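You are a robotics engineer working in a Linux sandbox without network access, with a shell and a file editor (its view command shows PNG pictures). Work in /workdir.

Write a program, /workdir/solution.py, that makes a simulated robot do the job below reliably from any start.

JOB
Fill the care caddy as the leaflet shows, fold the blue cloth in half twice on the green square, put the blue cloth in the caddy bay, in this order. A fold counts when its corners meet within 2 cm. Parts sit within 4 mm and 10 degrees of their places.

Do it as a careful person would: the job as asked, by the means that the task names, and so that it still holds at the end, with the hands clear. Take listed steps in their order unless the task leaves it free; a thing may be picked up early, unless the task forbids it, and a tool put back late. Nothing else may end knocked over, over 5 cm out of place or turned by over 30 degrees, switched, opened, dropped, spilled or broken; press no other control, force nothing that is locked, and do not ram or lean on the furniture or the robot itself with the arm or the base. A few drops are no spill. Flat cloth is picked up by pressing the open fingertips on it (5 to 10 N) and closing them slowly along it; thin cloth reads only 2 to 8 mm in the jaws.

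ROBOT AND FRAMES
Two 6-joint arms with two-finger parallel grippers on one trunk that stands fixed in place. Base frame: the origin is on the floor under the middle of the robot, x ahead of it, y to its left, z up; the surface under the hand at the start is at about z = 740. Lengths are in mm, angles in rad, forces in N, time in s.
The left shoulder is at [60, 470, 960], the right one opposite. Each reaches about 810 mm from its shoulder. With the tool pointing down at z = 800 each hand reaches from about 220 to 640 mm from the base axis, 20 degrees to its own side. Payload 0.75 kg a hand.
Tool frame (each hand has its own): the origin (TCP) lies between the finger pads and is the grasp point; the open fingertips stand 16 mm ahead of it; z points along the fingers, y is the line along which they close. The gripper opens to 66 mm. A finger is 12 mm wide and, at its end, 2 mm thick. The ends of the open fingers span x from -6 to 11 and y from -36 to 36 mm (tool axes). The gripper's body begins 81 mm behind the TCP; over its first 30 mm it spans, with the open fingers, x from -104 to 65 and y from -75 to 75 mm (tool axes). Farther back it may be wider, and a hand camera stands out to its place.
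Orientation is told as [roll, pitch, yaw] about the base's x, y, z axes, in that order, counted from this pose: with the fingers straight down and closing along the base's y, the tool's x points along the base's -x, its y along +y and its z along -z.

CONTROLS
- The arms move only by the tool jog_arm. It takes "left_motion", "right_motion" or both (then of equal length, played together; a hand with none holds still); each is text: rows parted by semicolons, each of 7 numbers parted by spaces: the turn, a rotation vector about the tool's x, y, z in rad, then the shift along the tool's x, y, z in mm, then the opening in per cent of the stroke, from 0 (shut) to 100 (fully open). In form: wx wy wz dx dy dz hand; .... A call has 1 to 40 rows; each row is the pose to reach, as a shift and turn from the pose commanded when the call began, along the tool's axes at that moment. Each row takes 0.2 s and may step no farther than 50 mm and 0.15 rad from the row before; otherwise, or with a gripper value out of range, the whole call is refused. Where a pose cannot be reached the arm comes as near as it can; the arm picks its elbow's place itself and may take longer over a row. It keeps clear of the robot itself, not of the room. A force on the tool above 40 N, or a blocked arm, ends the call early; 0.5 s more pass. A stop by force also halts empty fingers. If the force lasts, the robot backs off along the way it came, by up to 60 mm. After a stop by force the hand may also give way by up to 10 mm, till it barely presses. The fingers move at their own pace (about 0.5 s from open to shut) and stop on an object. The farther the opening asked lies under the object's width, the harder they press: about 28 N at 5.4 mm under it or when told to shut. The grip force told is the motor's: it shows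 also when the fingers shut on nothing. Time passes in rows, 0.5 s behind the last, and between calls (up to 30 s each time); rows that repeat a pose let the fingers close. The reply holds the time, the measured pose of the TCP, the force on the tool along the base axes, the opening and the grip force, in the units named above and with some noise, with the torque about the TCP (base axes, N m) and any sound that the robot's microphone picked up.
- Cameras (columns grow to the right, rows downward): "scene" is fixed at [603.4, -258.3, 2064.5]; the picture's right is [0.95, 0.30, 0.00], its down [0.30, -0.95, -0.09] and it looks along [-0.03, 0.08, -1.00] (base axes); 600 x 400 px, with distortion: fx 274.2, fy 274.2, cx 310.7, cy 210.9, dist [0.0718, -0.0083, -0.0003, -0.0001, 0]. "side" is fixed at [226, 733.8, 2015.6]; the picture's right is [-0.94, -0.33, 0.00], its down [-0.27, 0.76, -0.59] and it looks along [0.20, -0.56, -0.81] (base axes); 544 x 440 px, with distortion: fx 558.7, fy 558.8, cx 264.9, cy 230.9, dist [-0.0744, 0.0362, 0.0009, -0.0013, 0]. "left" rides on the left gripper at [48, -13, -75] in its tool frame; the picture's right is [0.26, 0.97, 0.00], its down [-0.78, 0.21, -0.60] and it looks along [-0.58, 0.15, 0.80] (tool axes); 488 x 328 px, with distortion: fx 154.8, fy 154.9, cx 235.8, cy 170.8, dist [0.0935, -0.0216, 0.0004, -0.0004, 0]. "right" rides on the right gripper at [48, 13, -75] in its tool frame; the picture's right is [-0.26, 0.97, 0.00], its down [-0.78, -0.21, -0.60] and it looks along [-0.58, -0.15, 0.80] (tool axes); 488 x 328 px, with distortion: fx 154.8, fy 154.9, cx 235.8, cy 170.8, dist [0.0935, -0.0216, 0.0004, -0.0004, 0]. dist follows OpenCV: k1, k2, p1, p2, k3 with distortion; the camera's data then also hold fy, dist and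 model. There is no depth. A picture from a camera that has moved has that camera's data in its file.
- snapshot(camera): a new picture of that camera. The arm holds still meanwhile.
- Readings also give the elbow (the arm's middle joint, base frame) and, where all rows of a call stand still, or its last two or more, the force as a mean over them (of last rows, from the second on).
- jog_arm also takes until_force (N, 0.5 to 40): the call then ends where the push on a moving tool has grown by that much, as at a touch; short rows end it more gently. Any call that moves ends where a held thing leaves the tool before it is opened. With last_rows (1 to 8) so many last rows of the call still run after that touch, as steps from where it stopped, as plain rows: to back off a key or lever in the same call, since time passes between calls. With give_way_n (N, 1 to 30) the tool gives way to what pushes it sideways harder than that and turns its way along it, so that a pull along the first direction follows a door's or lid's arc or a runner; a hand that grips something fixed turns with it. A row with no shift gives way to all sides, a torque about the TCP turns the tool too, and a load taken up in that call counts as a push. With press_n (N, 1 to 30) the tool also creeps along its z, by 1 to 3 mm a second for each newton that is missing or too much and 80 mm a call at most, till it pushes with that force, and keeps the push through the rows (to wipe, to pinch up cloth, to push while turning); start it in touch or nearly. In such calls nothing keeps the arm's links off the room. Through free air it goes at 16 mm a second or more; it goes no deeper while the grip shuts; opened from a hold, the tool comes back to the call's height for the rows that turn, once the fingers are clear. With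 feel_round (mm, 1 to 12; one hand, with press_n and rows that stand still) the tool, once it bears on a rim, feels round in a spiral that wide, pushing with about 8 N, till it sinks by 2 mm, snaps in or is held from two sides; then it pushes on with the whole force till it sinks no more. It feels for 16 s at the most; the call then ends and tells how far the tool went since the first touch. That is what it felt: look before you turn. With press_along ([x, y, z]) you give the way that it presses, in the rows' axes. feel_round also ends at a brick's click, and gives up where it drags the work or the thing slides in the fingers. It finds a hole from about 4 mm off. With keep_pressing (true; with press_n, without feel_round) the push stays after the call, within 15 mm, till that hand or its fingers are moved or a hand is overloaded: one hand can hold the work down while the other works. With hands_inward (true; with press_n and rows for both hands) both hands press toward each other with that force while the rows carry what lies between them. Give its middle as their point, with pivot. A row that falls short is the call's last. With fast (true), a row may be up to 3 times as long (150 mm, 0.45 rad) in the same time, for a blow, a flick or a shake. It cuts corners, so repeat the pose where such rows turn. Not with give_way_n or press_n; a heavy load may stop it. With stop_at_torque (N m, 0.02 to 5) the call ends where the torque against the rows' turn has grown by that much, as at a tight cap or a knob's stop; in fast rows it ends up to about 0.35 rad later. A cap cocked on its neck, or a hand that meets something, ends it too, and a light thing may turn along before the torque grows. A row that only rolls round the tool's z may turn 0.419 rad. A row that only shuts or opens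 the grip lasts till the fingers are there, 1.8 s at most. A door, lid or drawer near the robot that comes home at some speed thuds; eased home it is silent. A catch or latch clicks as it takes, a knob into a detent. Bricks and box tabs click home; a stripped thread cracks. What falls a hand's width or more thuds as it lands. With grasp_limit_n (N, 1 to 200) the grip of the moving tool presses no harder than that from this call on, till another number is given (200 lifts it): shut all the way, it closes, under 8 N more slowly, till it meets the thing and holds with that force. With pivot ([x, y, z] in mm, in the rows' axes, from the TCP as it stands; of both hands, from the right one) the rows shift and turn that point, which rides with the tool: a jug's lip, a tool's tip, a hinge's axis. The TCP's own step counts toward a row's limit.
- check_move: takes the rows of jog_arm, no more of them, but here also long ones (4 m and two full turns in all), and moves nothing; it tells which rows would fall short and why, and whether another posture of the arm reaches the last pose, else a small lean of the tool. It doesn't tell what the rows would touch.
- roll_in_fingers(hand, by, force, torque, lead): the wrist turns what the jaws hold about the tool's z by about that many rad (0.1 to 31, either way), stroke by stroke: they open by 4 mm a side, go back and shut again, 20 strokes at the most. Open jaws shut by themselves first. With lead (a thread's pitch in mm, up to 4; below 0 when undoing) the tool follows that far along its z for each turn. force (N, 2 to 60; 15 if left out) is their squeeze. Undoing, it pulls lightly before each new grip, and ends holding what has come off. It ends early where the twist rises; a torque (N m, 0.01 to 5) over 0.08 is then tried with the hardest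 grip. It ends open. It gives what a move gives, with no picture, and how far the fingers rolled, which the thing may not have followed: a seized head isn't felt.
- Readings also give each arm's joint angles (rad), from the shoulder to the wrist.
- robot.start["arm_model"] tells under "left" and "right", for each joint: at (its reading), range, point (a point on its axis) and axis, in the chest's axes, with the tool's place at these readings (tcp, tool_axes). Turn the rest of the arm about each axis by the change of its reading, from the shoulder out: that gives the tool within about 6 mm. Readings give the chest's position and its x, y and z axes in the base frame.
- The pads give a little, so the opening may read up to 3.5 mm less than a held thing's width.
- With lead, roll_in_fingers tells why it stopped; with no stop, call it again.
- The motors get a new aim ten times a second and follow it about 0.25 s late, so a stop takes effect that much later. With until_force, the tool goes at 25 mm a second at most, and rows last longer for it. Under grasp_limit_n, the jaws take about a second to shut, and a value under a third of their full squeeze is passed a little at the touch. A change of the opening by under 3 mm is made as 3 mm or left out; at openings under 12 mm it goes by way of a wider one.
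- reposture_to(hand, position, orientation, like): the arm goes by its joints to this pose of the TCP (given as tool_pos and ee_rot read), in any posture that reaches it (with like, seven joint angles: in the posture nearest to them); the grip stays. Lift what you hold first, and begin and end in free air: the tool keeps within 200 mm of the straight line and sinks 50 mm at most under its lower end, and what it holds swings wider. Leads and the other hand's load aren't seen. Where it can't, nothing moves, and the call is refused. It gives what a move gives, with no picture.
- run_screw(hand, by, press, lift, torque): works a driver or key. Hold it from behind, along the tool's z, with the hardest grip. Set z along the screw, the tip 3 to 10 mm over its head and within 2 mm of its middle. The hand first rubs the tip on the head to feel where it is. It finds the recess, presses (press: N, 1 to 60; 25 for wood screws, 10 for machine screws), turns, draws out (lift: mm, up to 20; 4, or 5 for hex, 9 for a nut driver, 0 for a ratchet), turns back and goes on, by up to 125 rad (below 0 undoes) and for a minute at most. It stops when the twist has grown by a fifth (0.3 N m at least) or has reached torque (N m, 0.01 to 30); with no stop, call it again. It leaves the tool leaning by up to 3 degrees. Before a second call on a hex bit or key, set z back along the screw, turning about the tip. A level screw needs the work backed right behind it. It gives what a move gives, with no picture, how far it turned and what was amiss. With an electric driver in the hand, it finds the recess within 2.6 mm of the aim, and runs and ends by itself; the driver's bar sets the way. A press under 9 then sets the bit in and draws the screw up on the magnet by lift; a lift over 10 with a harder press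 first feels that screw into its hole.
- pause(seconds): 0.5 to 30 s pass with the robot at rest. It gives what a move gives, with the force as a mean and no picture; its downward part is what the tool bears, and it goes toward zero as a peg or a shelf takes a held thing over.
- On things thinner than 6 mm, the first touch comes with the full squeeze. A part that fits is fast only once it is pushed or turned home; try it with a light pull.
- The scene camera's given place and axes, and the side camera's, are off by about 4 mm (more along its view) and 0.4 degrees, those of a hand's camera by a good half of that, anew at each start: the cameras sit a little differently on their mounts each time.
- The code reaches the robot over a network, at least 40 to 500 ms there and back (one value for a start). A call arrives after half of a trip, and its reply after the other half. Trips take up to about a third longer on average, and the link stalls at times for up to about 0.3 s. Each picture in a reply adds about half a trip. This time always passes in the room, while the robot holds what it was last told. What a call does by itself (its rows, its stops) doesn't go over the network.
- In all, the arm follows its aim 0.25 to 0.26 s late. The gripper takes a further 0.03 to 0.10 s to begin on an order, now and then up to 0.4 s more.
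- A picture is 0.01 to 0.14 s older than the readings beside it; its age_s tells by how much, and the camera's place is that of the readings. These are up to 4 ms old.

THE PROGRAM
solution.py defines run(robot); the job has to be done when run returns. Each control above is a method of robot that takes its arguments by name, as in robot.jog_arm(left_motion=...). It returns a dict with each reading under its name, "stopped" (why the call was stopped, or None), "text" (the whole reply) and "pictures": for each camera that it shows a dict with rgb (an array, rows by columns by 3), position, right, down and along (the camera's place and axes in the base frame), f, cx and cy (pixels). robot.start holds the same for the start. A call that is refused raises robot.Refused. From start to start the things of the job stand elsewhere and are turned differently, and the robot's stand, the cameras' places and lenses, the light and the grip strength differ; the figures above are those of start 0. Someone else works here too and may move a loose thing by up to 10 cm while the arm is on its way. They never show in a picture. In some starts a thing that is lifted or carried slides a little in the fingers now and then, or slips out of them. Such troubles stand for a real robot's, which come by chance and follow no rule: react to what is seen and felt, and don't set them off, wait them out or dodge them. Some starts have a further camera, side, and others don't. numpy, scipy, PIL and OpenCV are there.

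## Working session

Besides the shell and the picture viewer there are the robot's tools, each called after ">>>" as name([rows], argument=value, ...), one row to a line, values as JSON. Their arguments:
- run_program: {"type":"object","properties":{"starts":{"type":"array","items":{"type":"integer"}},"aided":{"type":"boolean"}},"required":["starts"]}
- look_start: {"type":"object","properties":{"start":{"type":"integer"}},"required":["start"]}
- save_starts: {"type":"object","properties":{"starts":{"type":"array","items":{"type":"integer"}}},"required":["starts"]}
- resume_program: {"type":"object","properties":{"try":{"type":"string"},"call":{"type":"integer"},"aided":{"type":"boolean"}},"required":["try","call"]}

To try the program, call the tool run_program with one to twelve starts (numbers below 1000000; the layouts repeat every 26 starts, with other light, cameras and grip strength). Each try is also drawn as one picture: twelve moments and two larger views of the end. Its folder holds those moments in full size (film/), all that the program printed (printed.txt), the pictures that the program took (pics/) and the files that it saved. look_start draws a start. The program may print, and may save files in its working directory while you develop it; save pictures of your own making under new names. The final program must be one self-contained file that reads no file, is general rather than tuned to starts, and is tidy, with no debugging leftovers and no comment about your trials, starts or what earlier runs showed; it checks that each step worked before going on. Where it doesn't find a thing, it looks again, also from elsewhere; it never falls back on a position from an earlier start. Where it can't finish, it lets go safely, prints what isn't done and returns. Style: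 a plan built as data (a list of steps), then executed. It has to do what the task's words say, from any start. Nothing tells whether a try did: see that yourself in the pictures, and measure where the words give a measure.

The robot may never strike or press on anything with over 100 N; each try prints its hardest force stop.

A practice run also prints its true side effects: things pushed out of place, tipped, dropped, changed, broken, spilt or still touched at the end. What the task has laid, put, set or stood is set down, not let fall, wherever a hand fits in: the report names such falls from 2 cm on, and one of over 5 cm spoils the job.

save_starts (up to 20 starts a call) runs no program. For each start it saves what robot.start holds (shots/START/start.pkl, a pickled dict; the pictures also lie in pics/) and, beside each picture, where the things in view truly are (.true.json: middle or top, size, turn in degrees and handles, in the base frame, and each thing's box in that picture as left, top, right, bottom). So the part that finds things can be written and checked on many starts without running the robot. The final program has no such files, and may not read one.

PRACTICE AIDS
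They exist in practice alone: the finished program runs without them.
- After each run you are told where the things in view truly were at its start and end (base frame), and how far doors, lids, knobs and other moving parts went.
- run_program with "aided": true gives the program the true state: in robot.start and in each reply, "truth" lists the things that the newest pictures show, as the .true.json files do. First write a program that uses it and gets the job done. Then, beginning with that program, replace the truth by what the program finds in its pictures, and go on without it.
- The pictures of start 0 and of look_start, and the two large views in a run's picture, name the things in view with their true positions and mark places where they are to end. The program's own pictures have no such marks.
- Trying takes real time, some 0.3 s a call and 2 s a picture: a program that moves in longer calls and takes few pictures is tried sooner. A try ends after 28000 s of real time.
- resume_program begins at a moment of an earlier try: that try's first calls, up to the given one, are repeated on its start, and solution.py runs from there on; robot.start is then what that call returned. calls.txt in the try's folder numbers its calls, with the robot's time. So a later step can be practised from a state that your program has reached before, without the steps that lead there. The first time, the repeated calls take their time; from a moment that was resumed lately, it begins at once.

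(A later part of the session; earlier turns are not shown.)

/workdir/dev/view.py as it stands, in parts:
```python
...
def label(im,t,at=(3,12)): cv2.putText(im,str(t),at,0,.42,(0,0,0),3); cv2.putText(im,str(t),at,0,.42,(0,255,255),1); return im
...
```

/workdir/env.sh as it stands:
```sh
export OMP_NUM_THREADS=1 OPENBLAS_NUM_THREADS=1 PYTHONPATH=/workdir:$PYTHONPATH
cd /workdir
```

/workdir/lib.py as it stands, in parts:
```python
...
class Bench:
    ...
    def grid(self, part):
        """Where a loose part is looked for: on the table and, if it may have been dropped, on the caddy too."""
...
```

```bash
cd /workdir && . ./env.sh; python -m dev.seq 130_start2031 404 515 4 v/a.png 0.8; sed -n 365,458p runs/130_start2031/calls.txt | cut -c1-110
```

```text
365 593.7 s jog_arm
366 598.2 s jog_arm
367 602.2 s jog_arm
368 604.2 s jog_arm
369 604.3 s snapshot
370 606.4 s jog_arm
371 606.5 s snapshot
372 607.4 s jog_arm
373 608.4 s jog_arm
374 611.7 s jog_arm
375 615.9 s jog_arm
376 617.5 s jog_arm
377 617.6 s snapshot
378 618.5 s jog_arm
379 619.3 s jog_arm
380 620.1 s jog_arm
381 620.9 s jog_arm
382 621.7 s jog_arm
383 622.5 s jog_arm
384 624.2 s jog_arm
385 624.3 s snapshot
386 625.2 s jog_arm
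387 626.0 s jog_arm
388 626.8 s jog_arm
389 627.6 s jog_arm
390 628.4 s jog_arm
391 629.3 s jog_arm
392 630.0 s jog_arm
393 631.6 s jog_arm
394 631.7 s snapshot
395 632.6 s jog_arm
396 633.4 s jog_arm
397 634.2 s jog_arm
398 635.0 s jog_arm
399 635.8 s jog_arm
400 636.7 s jog_arm
401 637.5 s jog_arm
402 638.3 s jog_arm
403 639.1 s jog_arm
404 639.9 s jog_arm
405 640.8 s jog_arm
406 641.6 s jog_arm
407 642.4 s jog_arm
408 643.2 s jog_arm
409 644.0 s jog_arm
410 644.8 s jog_arm
411 646.5 s jog_arm
412 646.5 s snapshot
413 647.5 s jog_arm
414 648.2 s jog_arm
415 649.0 s jog_arm
416 649.9 s jog_arm
417 650.7 s jog_arm
418 651.5 s jog_arm
419 652.5 s jog_arm
420 653.3 s jog_arm
421 654.1 s jog_arm
422 654.9 s jog_arm
423 655.7 s jog_arm
424 656.5 s jog_arm
425 657.3 s jog_arm
426 658.1 s jog_arm
427 659.7 s jog_arm
428 659.8 s snapshot
429 660.7 s jog_arm
430 661.5 s jog_arm
431 662.3 s jog_arm
432 663.1 s jog_arm
433 663.9 s jog_arm
434 664.8 s jog_arm
435 665.6 s jog_arm
436 666.4 s jog_arm
437 667.2 s jog_arm
438 668.0 s jog_arm
439 683.6 s jog_arm
440 684.4 s jog_arm
441 685.2 s jog_arm
442 686.0 s jog_arm
443 686.8 s jog_arm
444 687.6 s jog_arm
445 688.4 s jog_arm
446 689.2 s jog_arm
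447 690.0 s jog_arm
448 690.8 s jog_arm
449 691.6 s jog_arm
450 692.5 s jog_arm
451 693.9 s jog_arm
452 695.4 s jog_arm
453 697.2 s jog_arm
454 697.2 s snapshot
455 699.0 s jog_arm
456 703.0 s jog_arm
457 703.1 s snapshot
458 706.2 s jog_arm
```

View /workdir/v/a.png

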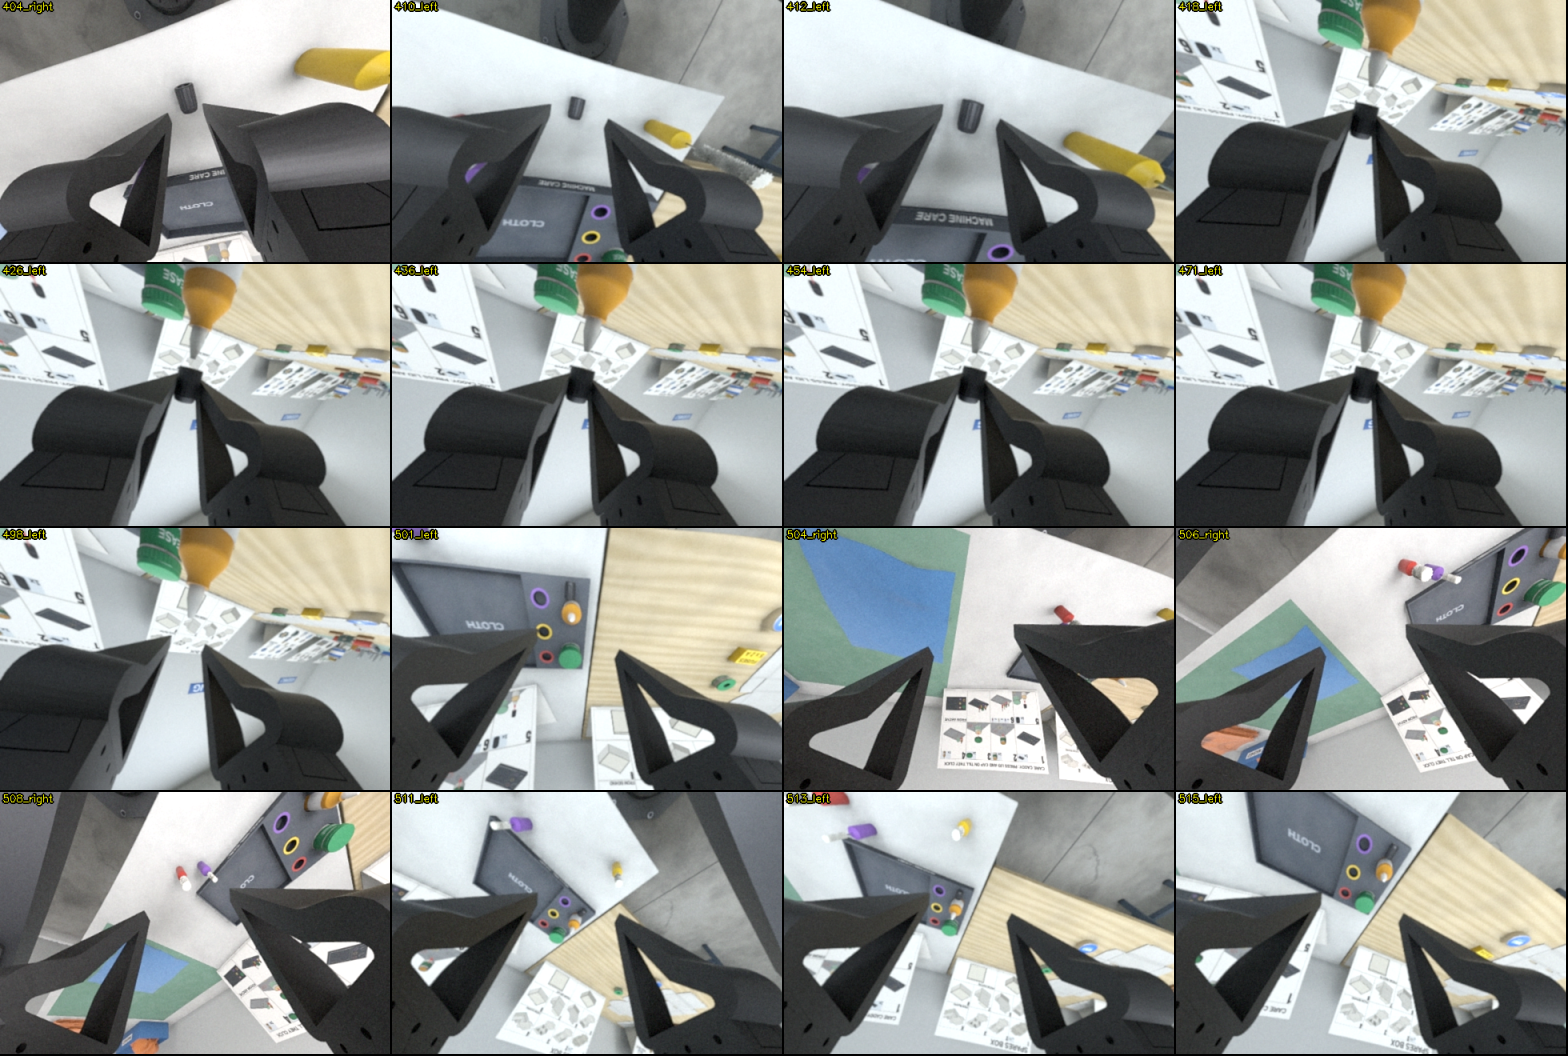

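```bash
cd /workdir && . ./env.sh; python - <<'EOF'
import cv2,numpy as np,glob
from dev.view import grid,label
d='runs/130_start2031/pics/'
ims=[]
for n,c in (('404_right',(232,123)),('410_left',(231,133)),('412_left',(233,145)),('418_left',(236,120)),('426_left',(236,120)),('436_left',(236,120)),('454_left',(236,120)),('471_left',(236,120))):
    im=cv2.imread(d+n+'.png').astype(np.float32); im=(im/np.percentile(im,97)).clip(0,1)**.55*255
    im=im[c[1]-55:c[1]+55,c[0]-45:c[0]+45].astype(np.uint8)
    ims.append(label(cv2.resize(im,None,fx=4,fy=4,interpolation=cv2.INTER_CUBIC),n))
grid(ims,4,out='v/a.png',sc=1)
EOF
python -m dev.seq 130_start2031 271 404 6 v/b.png 0.55; cat src/50_parts.py | sed -n 1,191p
```

```text
# ---------------------------------------------------------------- the parts and how they are found

HUES = {"red": (2, 12), "orange": (34, 8), "yellow": (46, 7), "green": (143, 18), "purple": (266, 18),
        "blue": (213, 16)}        # middle and spread, in degrees


def likeness(rgb, colour):
    """How surely each pixel has this colour, from 0 to 1."""
    hue, saturation, value = np.moveaxis(cv2.cvtColor(np.float32(rgb), cv2.COLOR_RGB2HSV), -1, 0)
    if colour == "dark":
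        return np.clip((0.6 - value) * 5, 0, 1) * np.clip((0.45 - saturation) * 5, 0, 1)
    middle, spread = HUES[colour]
    return np.exp(-0.5 * (((hue - middle + 180) % 360 - 180) / spread) ** 2) * np.clip((saturation - 0.2) * 5, 0, 1)


@dataclass(eq=False)
class Part:
    """A round thing; its frame has its origin in its foot and z along its axis."""
    name: str
    profile: list                 # from the foot's middle on: radius, height, colour of the face up to there
    marks: list                   # heights on the axis with the colour that shows there
    bodies: list                  # the cylinders that enclose it: radius, height
    grip: float                   # the height at which it is held
    pose: np.ndarray = None
    home: bool = False
    mishaps: list = field(default_factory=list)      # the arms and tilts with which a move of it went wrong

    @property
    def radius(self):
        return self.bodies[0][0]

    @property
    def height(self):
        return self.bodies[-1][1]

    @property
    def upright(self):
        return self.pose[2, 2] > 0.8

    def middle(self, frame=None):
        return apply(self.pose if frame is None else frame, UP * self.grip)

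    def blocks(self, frame=None):
        frame = self.pose if frame is None else frame
        return [Block(frame @ pose(UP * height / 2), (radius, height / 2), round=True) for radius, height in self.bodies]

    def edges(self, eye):
        """The outlines of its coloured faces as seen from this point of its frame."""
        corners = np.array([(0, 0)] + [step[:2] for step in self.profile], float)
        colours = [step[2] for step in self.profile]
        slopes = unit(np.diff(corners, axis=0))
        around, found = circle(28), []

        def at(direction, section):
            return section[0] * direction + section[1] * UP

        def facing(k):
            return np.sum(unit(eye - at(around, corners[k])) * at(around, (slopes[k, 1], -slopes[k, 0])), 1)

        for k, colour in enumerate(colours):
            if colour is None:
                continue
            for other, corner, sign in ((k - 1, k, -1), (k + 1, k + 1, 1)):
                if 0 <= other < len(colours):
                    rim_points = Edges.of(at(around, corners[corner]), np.cross(UP, around), sign * at(around, slopes[k]), colour)
                    found.append(rim_points.only((facing(k) > 0) & (facing(other) <= 0) if colours[other] == colour else
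                                                 facing(k) > 0.2))
            (radius, height), (outward, upward) = corners[k], slopes[k]
            across = upward * np.hypot(*eye[:2])
            towards = radius * upward + (eye[2] - height) * outward
            if abs(towards) < 0.9 * abs(across):
                for side in (-1, 1):
                    direction = level(bearing(eye) + side * np.degrees(np.arccos(towards / across)))
                    count = int(norm(corners[k + 1] - corners[k]) / 2.5)
                    points = np.linspace(at(direction, corners[k]), at(direction, corners[k + 1]), count + 2)[1:-1]
                    found.append(Edges.of(points, at(direction, slopes[k]), at(direction, (upward, -outward)), colour))
        return Edges.join(found)


def make_parts():
    parts = [
        Part("tub", [(22.2, 0, None), (22.2, 17, None), (22.2, 36, "green"), (22.2, 46.4, None), (17.9, 46.4, None),
                     (0, 46.4, "orange")], [(25, "green"), (46, "orange")], [(22, 48)], 38),
        Part("lid", [(23.9, 0.5, "green"), (23.9, 13, "green"), (0, 13, "green")], [(7, "green")], [(24, 13)], 6.5),
        Part("bottle", [(15.9, 0, "orange"), (15.9, 19.7, "orange"), (15.9, 47, None), (15.9, 54.3, "orange"),
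                        (5.8, 69.2, "orange"), (0, 69.2, None)], [(8, "orange"), (58, "orange")], [(16, 66), (7, 90)], 45),
        Part("cap", [(9, 0, "dark"), (9, 21, "dark"), (6.5, 25, "dark"), (0, 25, "dark")],
             [(6, "dark"), (19, "dark")], [(9, 25)], 13)]
    parts += [Part(colour, [(9.8, 0, colour), (9.8, 49.4, colour), (4.6, 54.3, colour), (0, 54.3, colour)],
                   [(10, colour), (27, colour), (44, colour)], [(10, 54), (bristles, 107)], 45)
              for colour, bristles in zip(RING_COLOURS, (8.5, 6.5, 4.5))]
    return {part.name: part for part in parts}


def lying_pose(part, heading):
    return pose(UP * part.radius, turn([0, 0, np.radians(heading)]) @ turn([0, np.pi / 2, 0]))


def resting_spread(frame, across=8.0):
    """How far a thing that stands or lies on something may be off a guess."""
    return (across, across, 1.5, 0.7, 0.7, 0.0) if frame[2, 2] > 0.8 else (across, across, 1.5, 1.5, 1.5, 15.0)


def candidates(part, pictures, grid, count=5):
    """The poses on the grid at which the part's colours show on its axis and not beside it."""
    step, slices = grid[1, 0, 0] - grid[0, 0, 0], {}

    def seen(colour, point):
        height = round(point[2])
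        if (colour, height) not in slices:
            total, views = 0, 0
            for picture in pictures:
                pixels = picture.pixels(grid + UP * height)
                weight = picture.shows(pixels) / np.sum((grid - picture.eye) ** 2, -1) * 300 ** 2
                total, views = total + weight * picture.sample(likeness(picture.rgb, colour), pixels), views + weight
            slices[colour, height] = ndimage.gaussian_filter(total / (views + 0.2), part.radius / 3 / step)
        return np.roll(slices[colour, height], -np.round(point[:2] / step).astype(int), (0, 1))

    found = []
    for frames in ([np.eye(4)], [lying_pose(part, heading) for heading in range(0, 360, 20)]):
        frames = [shifted(frame, -part.middle(frame) * [1, 1, 0]) for frame in frames]
        scores = []
        for frame in frames:
            beside = [way for way in circle(8) @ frame[:3, :3].T if abs(way[2]) < 0.1]
            scores.append(np.mean([seen(colour, mark) - np.mean([seen(colour, mark + (part.radius + 8) * way) for way in beside], 0)
                                   for height, colour in part.marks for mark in [apply(frame, UP * height)]], 0))
        best, which = np.max(scores, 0), np.argmax(scores, 0)
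        peaks = np.argwhere((best == ndimage.maximum_filter(best, int(25 / step))) & (best > max(0.06, 0.3 * best.max())))
        for i, j in sorted(peaks, key=lambda peak: -best[tuple(peak)])[:count]:
            found.append(shifted(frames[which[i, j]], grid[i, j]))
    return found


def agreement(part, frame, pictures):
    """The share of the part's outline that shows as an edge with its colour just inside and another just outside."""
    fitting = visible = 0
    for picture in pictures:
        edges = part.edges(apply(inverse(frame), picture.eye)).moved(frame)
        if not len(edges.points):
            continue
        hits, at = picture.find_edges(edges, 1.5), picture.pixels(edges.points)
        sides = picture.sample(picture.rgb, np.array([at - 1.5 * hits.across, at + 2.5 * hits.across]))
        inside, outside = sum(likeness(sides, colour) * np.all(edges.colours == SIGNALS[colour], 1)
                              for colour in {step[2] for step in part.profile if step[2]})
        close = np.abs(np.sum((at - hits.pixels) * hits.across, 1)) < 1.0
        weight = (200 / max(norm(picture.eye - frame[:3, 3]), 200)) ** 2
        fitting += weight * np.sum(hits.found * close * np.clip(2 * (inside - outside), 0, 1))
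        visible += weight * hits.visible.sum()
    return fitting / max(visible, 12)


def end_for_end(part, frame):
    """A lying part's pose with its coloured length turned round."""
    middle = np.mean([height for height, _ in part.marks])
    return frame @ pose(2 * middle * UP, np.diag([1.0, -1.0, -1.0]))


def right_way_round(part, frame, pictures):
    """From -1 to 1, how surely a lying cap's black mouth or a brush's bristles are at the end where the pose has them."""
    votes = 0.0
    for picture, (sign, way) in itertools.product(pictures, ((1, frame), (-1, end_for_end(part, frame)))):
        if part.name == "cap":
            facing = unit(way[:3, 3] - picture.eye) @ way[:3, 2]
            patches = picture.pixels(apply(way, np.vstack([2 * circle(8), 4.5 * circle(8)])[:, None] + 1.5 * circle(4)))
            body = picture.pixels(apply(way, 4 * circle(4)[:, None] + np.arange(8, 21, 2)[:, None] * UP))
            if facing > 0.35 and picture.shows(patches).all() and picture.shows(body).all():
                darkest = picture.sample(picture.rgb, patches).mean((1, 2)).min() / np.median(picture.sample(picture.rgb, body))
                votes += sign * 3 * (facing - 0.25) * np.clip((0.45 - darkest) * 6, -0.7, 1)
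        elif part.name in RING_COLOURS:
            axis = apply(way, np.arange(76, 102, 3)[:, None] * UP)
            aside = 13 * unit(np.cross(axis - picture.eye, way[:3, 2]))
            pixels = picture.pixels(np.array([axis, axis + aside, axis - aside]))
            if picture.shows(pixels).all():
                on, *beside = picture.sample(picture.rgb, pixels)
                votes += sign * 2 * np.median(np.min(np.linalg.norm(beside - on, axis=-1), 0))
    return float(np.clip(votes, -1, 1))


def search(part, pictures, grid):
    """The part's possible poses in these pictures with their scores, the best first."""
    results = []
    for guess in candidates(part, pictures, grid):
        pair = []
        for frame in [guess] if guess[2, 2] > 0.5 else [guess, end_for_end(part, guess)]:
            frame, _ = fit(part.edges, frame, pictures, resting_spread(frame), (5, 4, 3, 2, 1.5))
            score = agreement(part, frame, pictures)
            pair.append((score + 0.3 * (frame[2, 2] < 0.5) * right_way_round(part, frame, pictures), score, frame))
        results.append(max(pair, key=lambda option: option[0])[1:])
    return sorted(results, key=lambda result: -result[0] - 0.1 * (result[1][2, 2] > 0.5 and part.name != "cap"))
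```

View /workdir/v/a.png

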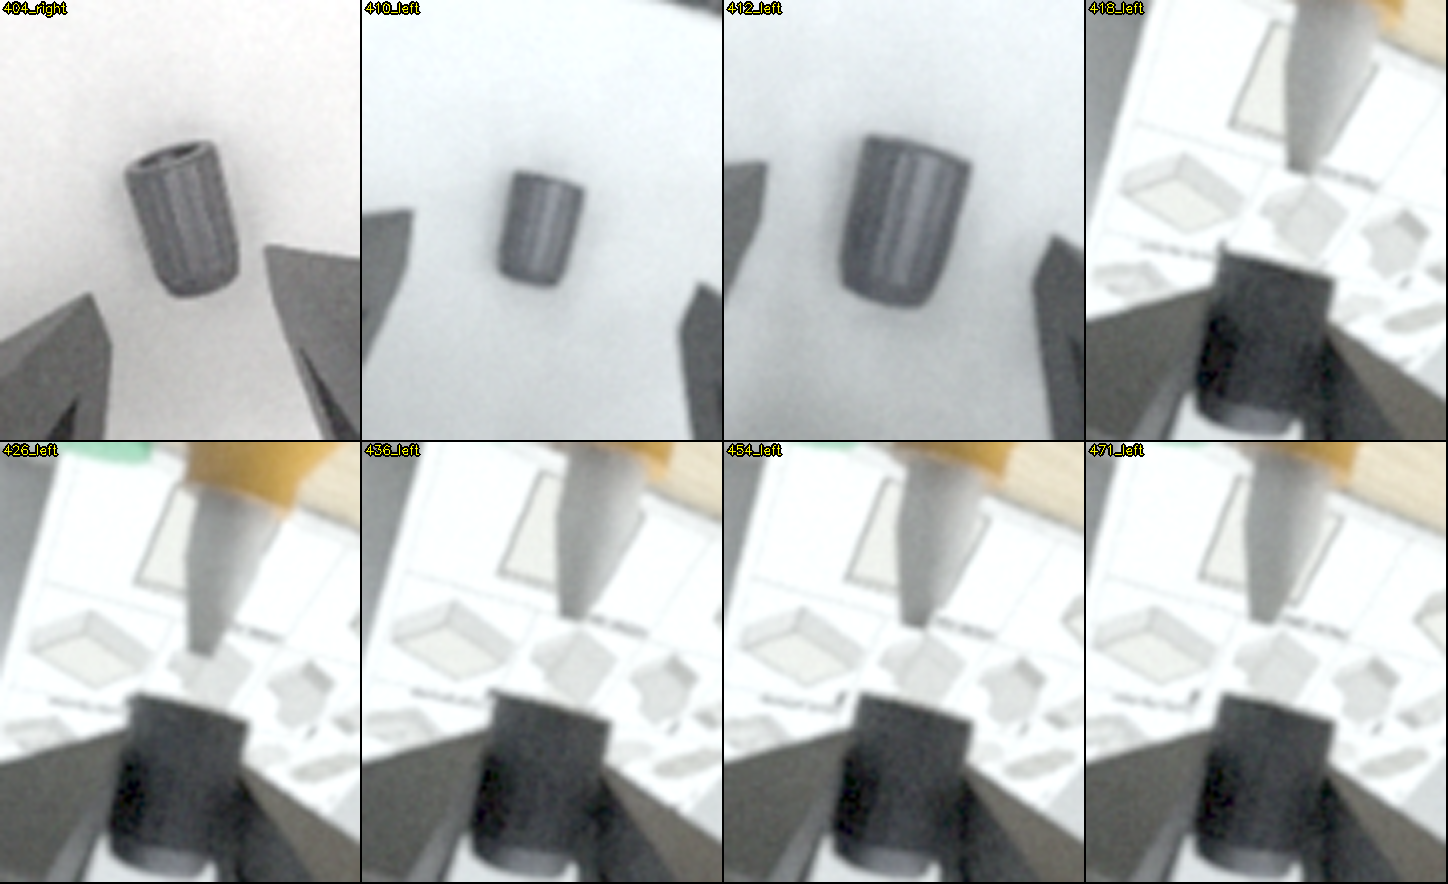

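View /workdir/v/b.png

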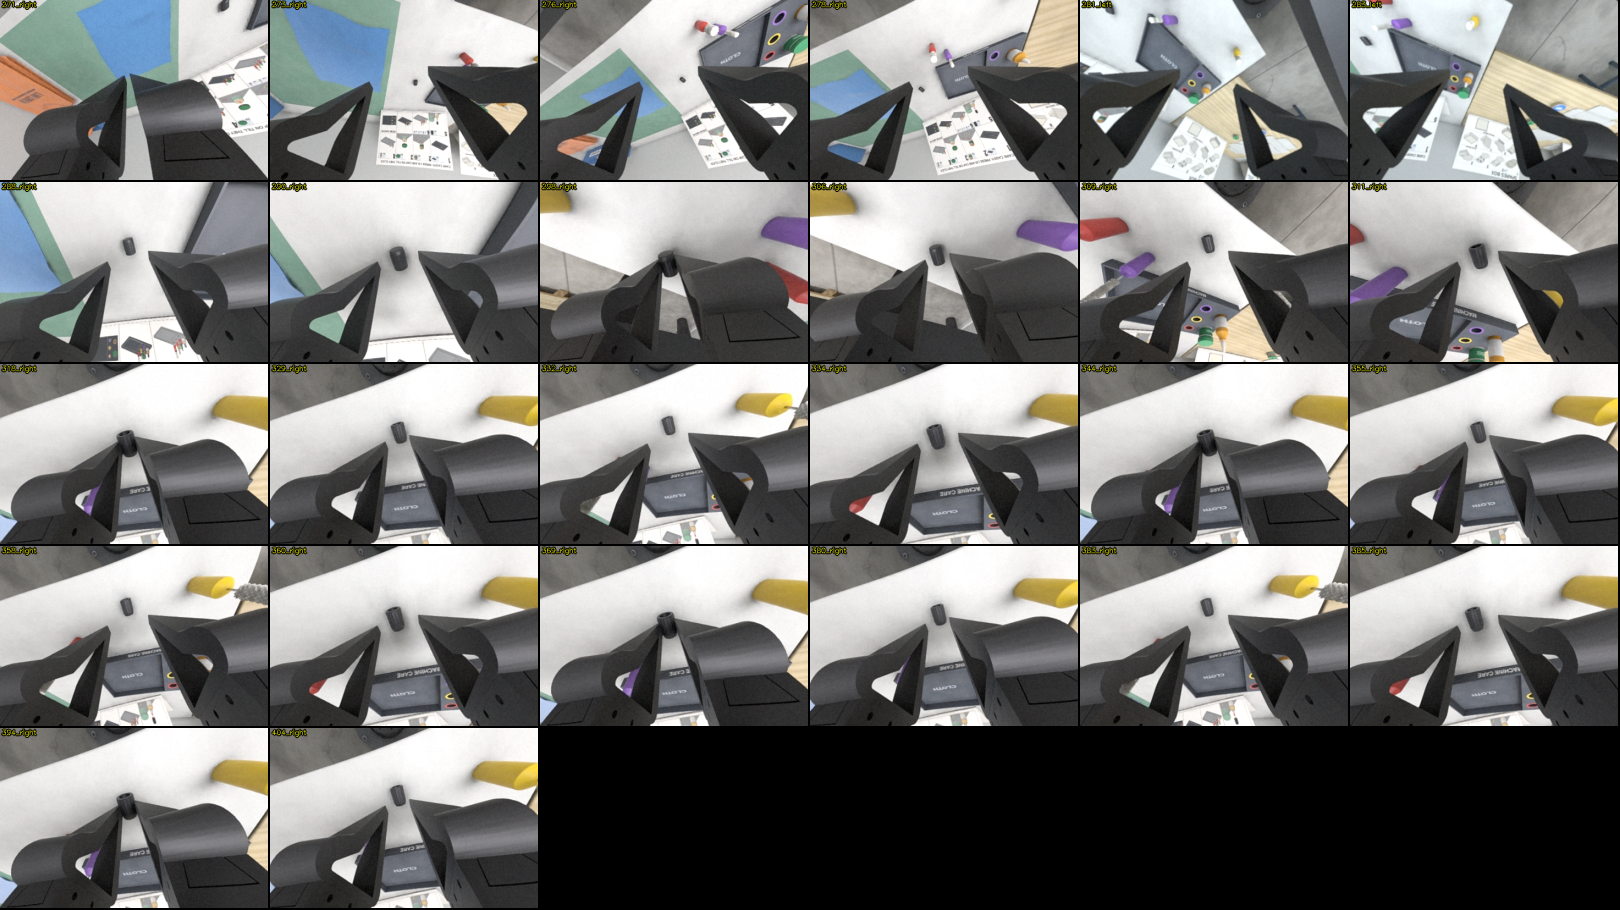

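```bash
cd /workdir && . ./env.sh; cat src/30_picture.py; sed -n 1,139p src/60_handling.py; cat runs/130_start2031/pics/418_left.json | head -c 900
```

```text
# ---------------------------------------------------------------- pictures

def camera_pose(data):
    u, _, vt = np.linalg.svd(np.array([data["right"], data["down"], data["along"]], float).T)
    return pose(data["position"], u @ vt)


def white_of(rgb):
    """How a camera renders the light grey of the table, judged from the pale things in one picture."""
    pixels = rgb.reshape(-1, 3)[::5].astype(np.float32)
    bright, dim = pixels.max(1), pixels.min(1)
    pale = (bright - dim < 0.25 * bright) & (bright < 253)
    if pale.sum() < 200:
        return np.full(3, max(np.percentile(bright, 90), 60), np.float32)
    cast = np.median(pixels[pale & (dim >= np.percentile(dim[pale], 75))], 0)
    return np.float32(cast / cast.mean() * max(np.percentile(dim, 94), 120))


class Picture:
    """A picture with its camera, scaled to make the table white; one from a hand follows its arm's calibration."""

    def __init__(self, data, arm=None):
        self.focal = np.array([data["f"], data.get("fy", data["f"])], float)
        self.centre = np.array([data["cx"], data["cy"]], float) - 0.5
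        self.dist = np.array(data.get("dist", np.zeros(5)), float)
        self.camera = camera_pose(data)
        self.arm = arm
        self.raw = data["rgb"]
        self.size = self.raw.shape[:2]
        if arm:
            self.reading, self.joints, self.width = self.camera @ inverse(arm.told_mount), arm.joints, arm.width
            self.update()
        else:
            self.hidden, self.rgb = np.zeros(self.size, np.uint8), self.raw / white_of(self.raw)

    def update(self):
        self.tool = self.arm.corrected(self.reading, self.joints)
        self.camera = self.tool @ self.arm.true_mount()
        self.hidden, self.rgb = finger_mask(self), self.raw / self.arm.white

    @property
    def eye(self):
        return self.camera[:3, 3]

    def pixels(self, points, camera=None):
        local = apply(inverse(self.camera if camera is None else camera), points)
        depth = np.maximum(local[..., 2], 0.05 * np.hypot(local[..., 0], local[..., 1]) + 1e-6)
        x, y = local[..., 0] / depth, local[..., 1] / depth
        k1, k2, p1, p2, k3 = self.dist
        r2 = np.minimum(x * x + y * y, 3.6)
        gain = 1 + r2 * (k1 + r2 * (k2 + r2 * k3))
        bent = np.stack([x * gain + 2 * p1 * x * y + p2 * (r2 + 2 * x * x),
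                         y * gain + p1 * (r2 + 2 * y * y) + 2 * p2 * x * y], -1)
        return bent * self.focal + self.centre

    def sample(self, layer, pixels, outside=0.0):
        flat = pixels.reshape(-1, 2).astype(np.float32)
        count = len(flat)
        flat = np.resize(flat, (count // 1024 + 1, 1024, 2))
        values = cv2.remap(layer, flat, None, cv2.INTER_LINEAR, borderValue=(outside,) * 4)
        return values.reshape(-1, *layer.shape[2:])[:count].reshape(pixels.shape[:-1] + layer.shape[2:])

    def shows(self, pixels):
        return self.sample(self.hidden, pixels, 255) == 0

    def find_edges(self, edges, reach):
        """Look across each expected edge for the place where its colour signal falls off."""
        at = self.pixels(edges.points)
        along = self.pixels(edges.points + 0.1 * edges.tangents) - at
        across = unit(np.c_[-along[:, 1], along[:, 0]])
        across *= np.sign(np.sum(across * (self.pixels(edges.points + 0.1 * edges.normals) - at), 1))[:, None]
        steps = np.arange(-reach - 1.5, reach + 1.51, 0.25)
        probes = at[:, None] + across[:, None] * steps[:, None]
        signal = np.einsum("nsc,nc->ns", self.sample(self.rgb, probes), edges.colours[:, :3])
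        signal = np.maximum(signal + edges.colours[:, 3:], -0.03)
        fall = ndimage.gaussian_filter1d(signal[:, :-8] - signal[:, 8:], 1.5, axis=1)
        steps, rows = steps[4:-4], np.arange(len(at))
        peaks = np.zeros(fall.shape, bool)
        peaks[:, 1:-1] = (fall[:, 1:-1] >= fall[:, :-2]) & (fall[:, 1:-1] > fall[:, 2:])
        best = np.argmax(fall * peaks * np.exp(-0.5 * (steps / reach) ** 2), 1).clip(1, len(steps) - 2)
        before, peak, after = (fall[rows, best + k] for k in (-1, 0, 1))
        offset = steps[best] + 0.25 * np.clip(0.5 * (before - after) / np.minimum(before - 2 * peak + after, -1e-6), -1, 1)
        visible = self.shows(probes[:, ::3]).all(1)
        return EdgeHits(at + across * offset[:, None], across, visible, visible & peaks[rows, best] & (peak > 0.035))


@dataclass
class Edges:
    """Points on expected edges; each one's colour signal is higher behind its normal than ahead of it."""
    points: np.ndarray
    tangents: np.ndarray
    normals: np.ndarray
    colours: np.ndarray

    @staticmethod
    def of(points, tangents, normals, colour):
        shape = np.shape(points)
        return Edges(*(np.broadcast_to(np.asarray(a, float), shape) for a in (points, tangents, normals)),
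                     np.tile(SIGNALS[colour], (shape[0], 1)))

    @staticmethod
    def join(parts):
        return Edges(*(np.vstack(arrays) for arrays in zip(*(vars(part).values() for part in parts))))

    def moved(self, frame):
        axes = frame[:3, :3].T
        return Edges(apply(frame, self.points), self.tangents @ axes, self.normals @ axes, self.colours)

    def only(self, chosen):
        return Edges(*(array[chosen] for array in vars(self).values()))


@dataclass
class EdgeHits:
    pixels: np.ndarray
    across: np.ndarray
    visible: np.ndarray
    found: np.ndarray

    def misses(self, pixels):
        return np.sum((pixels - self.pixels) * self.across, 1)[self.found]


SIGNALS = {                       # weights of red, green, blue and one that make a colour stand out from the table
    "red": (1.0, -0.6, -0.4, 0), "yellow": (0.5, 0.5, -1.0, 0), "purple": (0.6, -1.1, 0.5, 0),
    "orange": (1.0, 0.0, -1.0, 0), "green": (-1.0, 1.3, -0.3, 0), "blue": (-0.6, -0.4, 1.0, 0),
    "dark": (-0.33, -0.34, -0.33, 1), "light": (0.33, 0.34, 0.33, 0),
}


def signal_of(rgb, colour):
    return rgb @ np.float32(SIGNALS[colour][:3]) + SIGNALS[colour][3]


def rim(centre, radius, colour, count=24):
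    around = circle(count)
    return Edges.of(np.asarray(centre) + radius * around, np.cross(UP, around), around, colour)


def rectangle(half_x, half_y, colour, spacing):
    sides = []
    for normal, depth, half in (((1, 0, 0), half_x, half_y), ((-1, 0, 0), half_x, half_y),
                                ((0, 1, 0), half_y, half_x), ((0, -1, 0), half_y, half_x)):
        tangent = np.cross(UP, normal)
        places = np.arange(-half + spacing / 2, half, spacing)[:, None]
        sides.append(Edges.of(depth * np.array(normal) + places * tangent, tangent, normal, colour))
    return Edges.join(sides)


def descend(misses, values, tolerance, rounds=2):
    """Robust least squares for values that are expected within about one of zero."""
    for _ in range(rounds):
        miss = misses(values)
        if not len(miss):
            break
        slopes = np.array([misses(values + 1e-3 * step) - miss for step in np.eye(len(values))]).T / 1e-3
        weights = 1 / (1 + (miss / (tolerance + np.median(np.abs(miss)))) ** 2) / max(tolerance, 1) ** 2
        normal = slopes.T @ (weights[:, None] * slopes) + np.eye(len(values))
        values = values - np.linalg.solve(normal, slopes.T @ (weights * miss) + values)
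    return values


def fit(edges_of, guess, pictures, spread, reaches, axes=np.eye(3)):
    """The pose near the guess at which a thing's edges lie on those in the pictures, and the share that then do.

    edges_of(eye) gives them in its own frame; spread tells how far it may be off along and about the axes (mm, degrees).
    """
    def frame_at(values):
        shift, twist = np.reshape(values * spread, (2, 3)) @ axes.T
        return pose(guess[:3, 3] + shift, turn(np.radians(twist)) @ guess[:3, :3])

    def misses(values):
        frame = frame_at(values)
        return np.concatenate([hits.misses(picture.pixels(apply(frame, points))) for picture, points, hits in terms])

    values = np.zeros(6)
    for reach in reaches:
        terms, frame = [], frame_at(values)
        for picture in pictures:
            edges = edges_of(apply(inverse(frame), picture.eye))
            terms.append((picture, edges.points, picture.find_edges(edges.moved(frame), reach)))
        values = descend(misses, values, reach / 4)
    visible = sum(hits.visible.sum() for _, _, hits in terms)
    return frame_at(values), np.sum(np.abs(misses(values)) < 0.8) / max(visible, 12)


# ---------------------------------------------------------------- choosing how to hold a part

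TILTS = [sign * tilt for tilt in (0, 10, 20, 30, 40, 50, 57, 65, 75, 90, 105, 120) for sign in (1, -1)][1:]
PICK_GAPS, RELEASE_GAP = (6.5, 14.0), 4.5         # between each opened finger and a part
EASY = 75.0                       # the cost up to which no better way is looked for


def hand_points(opening):
    return np.vstack([HAND_POINTS, finger_points(opening)])


def held_at(part, frame):
    """The point of the tool that goes on the part's axis: near the fingertips for what is low."""
    return np.array([2.5, 0, 12.0 if (part.grip if frame[2, 2] > 0.8 else part.radius) < 21 else 0.0])


def holds(arm, part, frame, point, blocks, tilts=TILTS, gaps=(RELEASE_GAP,)):
    """For each tilt against its axis, the best way to hold the part at this pose: cost, tool pose and opening."""
    best, hands = {}, {opening: hand_points(opening) for opening in np.minimum(2 * (part.radius + np.array(gaps)), STROKE)}
    blocks = [block for block in blocks if block.distance(frame[:3, 3]) < 300]
    down = bearing(frame[:3, :3].T @ -UP)
    for tilt in tilts:
        for heading in range(0, 360, 12) if frame[2, 2] > 0.8 else [down + 180 * (tilt < 0)]:
            tool = frame @ tool_pose(UP * part.grip, heading, tilt) @ pose(-point)
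            if tool[2, 2] > -0.2 or arm.slack(tool) < 0 or arm.slack(shifted(tool, 90 * UP)) < -6:
                continue
            body = apply(tool, HAND_POINTS)
            if body[:, 2].min() < TABLE + 10 or clearance(body, part.blocks(frame)) < 3:
                continue
            joints = np.abs(arm.joints_for(tool))
            strain = np.degrees(np.arccos(min(-tool[2, 2], 1))) / 3 + 100 / (arm.slack(tool) + 8) + 3 * joints[3] + 2 * joints[5]
            strain += 8 * part.mishaps.count((arm, tilt))
            if part.name in RING_COLOURS:        # seen from nearly along its axis, a brush's bristles hide its handle
                eye = apply(inverse(frame) @ tool, arm.mount[:3, 3]) - UP * part.grip
                strain += 2 * max(24 - np.degrees(np.arccos(unit(eye)[2])), 0)
            for opening, points in hands.items():
                points = apply(tool, points)
                room = clearance(points, blocks)
                if room > 4 and points[:, 2].min() > TABLE - 1:
                    way = strain + 100 / room + 60 / (opening - 2 * part.radius + 3), tool, opening
                    best[tilt] = min(best.get(tilt, way), way, key=lambda option: option[0])
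    return best


@dataclass
class Move:
    """A way for one arm to take a part to a pose."""
    cost: float
    arm: Arm
    part: Part
    goal: np.ndarray
    pick: np.ndarray
    place: np.ndarray
    opening: float
    tilt: float


def cheapest(moves):
    return min(filter(None, moves), key=lambda move: move.cost, default=None)


def joined(arm, part, goal, picks, places):
    return cheapest(Move(cost + places[tilt][0], arm, part, goal, pick, places[tilt][1], opening, tilt)
                    for tilt, (cost, pick, opening) in picks.items() if tilt in places)


def moves_to(arms, part, goals, blocks):
    """The best move of the part to each of these poses that one of the arms can take it to."""
    point = held_at(part, part.pose)
    picks = {arm: holds(arm, part, part.pose, point, blocks, gaps=PICK_GAPS) for arm in arms}
    for goal in goals if any(picks.values()) else ():
        move = cheapest(joined(arm, part, goal, picks[arm], holds(arm, part, goal, point, blocks, list(picks[arm])))
                        for arm in arms if picks[arm])
        if move:
            yield move


def resting_poses(bench, part, blocks, near_y):
    """Poses of the part on the free table before the caddy, those with most room and near that y first."""
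    spots = apply(bench.caddy, table_grid((-210, -134), (-420, 141), 15, TABLE - DECK).reshape(-1, 3))
    room = np.min([block.distance(spots + 30 * UP) for block in blocks], 0)
    chosen = []
    for k in np.argsort(0.3 * np.abs(spots[:, 1] - near_y) + 0.1 * spots[:, 0] - np.minimum(room, 90)):
        if room[k] > part.radius + 18 and len(chosen) < 8 and all(norm(spots[k] - spot) > 40 for spot in chosen):
            chosen.append(spots[k])
            lying = [] if part.upright else [lying_pose(part, heading) for heading in range(0, 360, 45)]
            for frame in [np.eye(4)] + lying:
                frame = shifted(frame, spots[k] - apply(frame, UP * part.height / 2) * [1, 1, 0])
                if clearance(apply(frame, np.linspace(0, part.height, 6)[:, None] * UP), blocks) > part.radius + 10:
                    yield frame


def way_home(bench, part, blocks):
    """The move that takes the part home, or to where the left arm can take it home from."""
    left, goal, places = bench.left, bench.goal(part), {}
    best = next(moves_to([left], part, [goal], blocks), None)
    if best and best.cost < EASY:
        return best
    for count, move in enumerate(moves_to(bench.arms, part, resting_poses(bench, part, blocks, 10), blocks)):
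        point = held_at(part, move.goal)
        if point[2] not in places:
            places[point[2]] = holds(left, part, goal, point, blocks)
        picks = holds(left, part, move.goal, point, blocks, list(places[point[2]]), gaps=PICK_GAPS)
        onward = joined(left, part, goal, picks, places[point[2]])
        if onward:
            move.cost = 25 + (move.cost + onward.cost) / 2
            best = cheapest([best, move])
        if best and best.cost < EASY + count / 2:
            break
    return best


def move_aside(bench, part, keep_off):
    """A move of the part to a free place outside these blocks."""
    blocks = bench.blocks(part)
    for near_y in (bench.caddy[1, 3] + 90, part.pose[1, 3]):
        move = next(moves_to(bench.arms, part, resting_poses(bench, part, blocks + keep_off, near_y), blocks), None)
        if move:
            return move
    return None


def next_move(bench, part):
    """The next move on the part's way home; that may be to set aside a part that is in the hand's way."""
    others = sorted((other for other in bench.loose() if other is not part and other.pose is not None),
                    key=lambda other: norm(other.middle() - part.middle()))
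    for count in range(min(len(others), 3) + 1):
        for hindrances in itertools.combinations(others, count):
            move = way_home(bench, part, bench.blocks(part, *hindrances))
            if move and not hindrances:
                return move
            for other in hindrances if move else ():
                aside = move_aside(bench, other, [Block(pose(part.middle(frame)), (85, 200), round=True)
                                                  for frame in (part.pose, move.goal)])
                if aside:
                    return aside
    raise Trouble(f"there is no way to take hold of the {part.name}")


{"position": [383.0, 74.4, 837.0], "right": [-0.4604, 0.8549, -0.239], "down": [-0.4027, 0.0388, 0.9145], "along": [0.791, 0.5174, 0.3265], "f": 154.8, "cx": 235.8, "cy": 170.8, "fy": 154.9, "dist": [0.0935, -0.0216, 0.0004, -0.0004, 0], "model": "radial", "age_s": 0.031}
```

```bash
cd /workdir && . ./env.sh; ls runs/130_start2030/pics | grep png | tr '\n' ' ' | cut -c900-3000
```

```text
.png 332_right.png 339_right.png 341_right.png 343_right.png 345_right.png 352_right.png 355_right.png 360_right.png 368_right.png 370_right.png 372_right.png 379_right.png 382_right.png 386_right.png 395_right.png 397_right.png 399_right.png 406_right.png 409_right.png 414_right.png 422_right.png 424_right.png 426_right.png 434_right.png 437_right.png 441_right.png 449_right.png 451_right.png 454_right.png 461_right.png 464_right.png 468_right.png 479_right.png 482_right.png 486_right.png 495_right.png 497_right.png 499_right.png 505_right.png 519_right.png 521_right.png 531_left.png 533_left.png 544_left.png 546_left.png 555_left.png 557_left.png 569_left.png 571_left.png 
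```

```bash
cd /workdir && . ./env.sh; python -m dev.seq 130_start2030 318 505 7 v/b.png 0.52; sed -n 1,60p src/40_calibration.py; cat src/25_gripper.py | head -70
```

```text
# ---------------------------------------------------------------- caddy, green square and calibration

CADDY_HALF = (95.0, 150.0)        # in the caddy's frame the bay lies towards -y, the pockets towards +y
HOLES = {"tub": (45.0, 117.8, 23.5), "bottle": (-45.0, 117.8, 17.25),           # x, y, radius
         "red": (60.0, 61.2, 11.25), "yellow": (0.0, 61.2, 11.25), "purple": (-60.0, 61.2, 11.25)}
RING_COLOURS = ("red", "yellow", "purple")
RING_RADIUS = 16.0
BAY_CENTRE, BAY_HALF = np.array([0.0, -55.0, 0.0]), 90.0
SQUARE_HALF = 300.0
SQUARE_EDGES = rectangle(SQUARE_HALF, SQUARE_HALF, "green", 15)


def caddy_edges(eye, holes=HOLES):
    """The caddy's edges in its own frame, without those whose near wall would blur them."""
    parts = []
    for name, (x, y, radius) in ((name, HOLES[name]) for name in holes):
        if name in RING_COLOURS:
            hole = rim((x, y, 0), radius, name)
            parts += [rim((x, y, 0), RING_RADIUS, name),
                      Edges(hole.points, hole.tangents, -hole.normals, hole.colours)]
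        else:
            parts.append(rim((x, y, 0), radius, "dark", 32))
    outline = rectangle(*CADDY_HALF, "dark", 10)
    facing = np.sum((eye - outline.points) * outline.normals, 1) > 0
    return Edges.join(parts + [outline.only(~facing)])


def leaflet_block(caddy):
    """The room behind the caddy, where the leaflet leans."""
    foot = caddy @ pose([CADDY_HALF[0] + 20, -70, TABLE - DECK], turn([0, np.radians(27), 0]))
    return Block(foot @ pose([100, 0, 150]), (100, 350, 150))


def table_grid(x_range, y_range, step, z):
    x, y = np.meshgrid(np.arange(*x_range, step), np.arange(*y_range, step), indexing="ij")
    return np.stack([x, y, np.full(x.shape, z)], -1)


def find_caddy(picture):
    """The caddy's pose from its three coloured rings, with a score, as this picture alone shows it."""
    step = 2.0
    grid = table_grid((200, 900), (-300, 550), step, DECK)
    pixels = picture.pixels(grid)
    rgb = picture.sample(picture.rgb, pixels) * picture.shows(pixels)[..., None]
    distance = np.hypot(*np.mgrid[-12:13, -12:13]) * step
    on, inside, outside = (np.float32(m / m.sum()) for m in
                           (abs(distance - 13.6) < 2.6, distance < 7, abs(distance - 22) < 2.5))
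    dark = np.clip((0.85 - cv2.filter2D(rgb.min(2), -1, outside)) * 4, 0, 1)
    peaks = {}
    for colour in RING_COLOURS:
        signal = signal_of(rgb, colour).clip(0)
        ring, core, surround = (cv2.filter2D(signal, -1, kernel) for kernel in (on, inside, outside))
        score = (ring - np.maximum(core, surround)) * dark
        found = np.argwhere((score == ndimage.maximum_filter(score, 9)) & (score > 0.015))
        peaks[colour] = sorted(((score[i, j], *grid[i, j]) for i, j in found), reverse=True)[:6]
    best = 0.0, None
    for triple in itertools.product(*peaks.values()):
        scores, (red, yellow, purple) = np.array(triple)[:, 0], np.array(triple)[:, 1:]
        score = np.prod(scores) ** (1 / 3)
        if 95 < norm(red - purple) < 150 and norm(yellow - (red + purple) / 2) < 6 and score > best[0]:
# ---------------------------------------------------------------- the gripper's shape and what it must keep off

FINGERTIP = 16.0
FINGER_SECTIONS = np.array([      # in the tool frame: z, least x, greatest x, inner face, outer face
    (FINGERTIP, -4, 9, 0, 3), (-28, -17, 21, 2, 19), (-40, -23, 29, 3, 25), (-56, -25, 29, 4, 26),
    (-60, -19, 22, 4, 25), (-81, -19, 22, 4, 23)], float)


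def finger_corners(width, side):
    """The four corners of each cross-section of one finger."""
    return np.array([[(x, side * (width / 2 + y), z) for x in (low, high) for y in (inner, outer)]
                     for z, low, high, inner, outer in FINGER_SECTIONS])


def finger_mask(picture):
    """Where the fingers hide the room from their hand's camera."""
    mask = np.zeros(picture.size, np.uint8)
    for side in (-1, 1):
        sections = picture.pixels(apply(picture.tool, finger_corners(picture.width, side)))
        for pair in zip(sections, sections[1:]):
            cv2.fillConvexPoly(mask, cv2.convexHull(np.vstack(pair).round().astype(np.int32)), 255)
    return cv2.dilate(mask, np.ones((5, 5), np.uint8))


def box_points(*ranges, spacing=16):
    axes = [np.linspace(low, high, int((high - low) / spacing) + 2) for low, high in ranges]
    points = np.stack(np.meshgrid(*axes), -1).reshape(-1, 3)
    return points[np.any((points == points.min(0)) | (points == points.max(0)), 1)]


HAND_POINTS = np.vstack([box_points((-25, 27), (-75, 75), (-102, -81)),                 # rail
                         box_points((-40, 25), (-30, 30), (-200, -102), spacing=30),    # motor and wrist
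                         box_points((40, 65), (-24, 24), (-95, -70)),                   # camera
                         box_points((-108, -55), (-22, 22), (-140, -95), spacing=22)])  # bracket


def finger_points(width):
    """Points on the outer faces and the edges of both fingers."""
    points = []
    for side in (-1, 1):
        corners = finger_corners(width, side)
        corners = np.concatenate([corners, corners[:, 1::2].mean(1, keepdims=True)], 1)
        for first, second in zip(corners, corners[1:]):
            points += list(np.linspace(first, second, int((first[0, 2] - second[0, 2]) / 8) + 1, endpoint=False))
    return np.vstack(points)


@dataclass
class Block:
    """A box to keep off, or with round set an upright cylinder in its frame."""
    frame: np.ndarray
    half: tuple
    round: bool = False

    def distance(self, points):
        local = np.abs(apply(inverse(self.frame), points))
        if self.round:
            local = np.stack([np.hypot(local[..., 0], local[..., 1]), local[..., 2]], -1)
        beyond = local - self.half
        return np.linalg.norm(np.maximum(beyond, 0), axis=-1) + np.minimum(beyond.max(-1), 0)


def clearance(points, blocks):
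    return min(float(block.distance(points).min()) for block in blocks)


ROBOT_BLOCKS = [Block(pose([0, 0, 600]), (195, 700, 250)),
                *(Block(pose([60, y, 900]), (125, 130), round=True) for y in (470, -470))]
```

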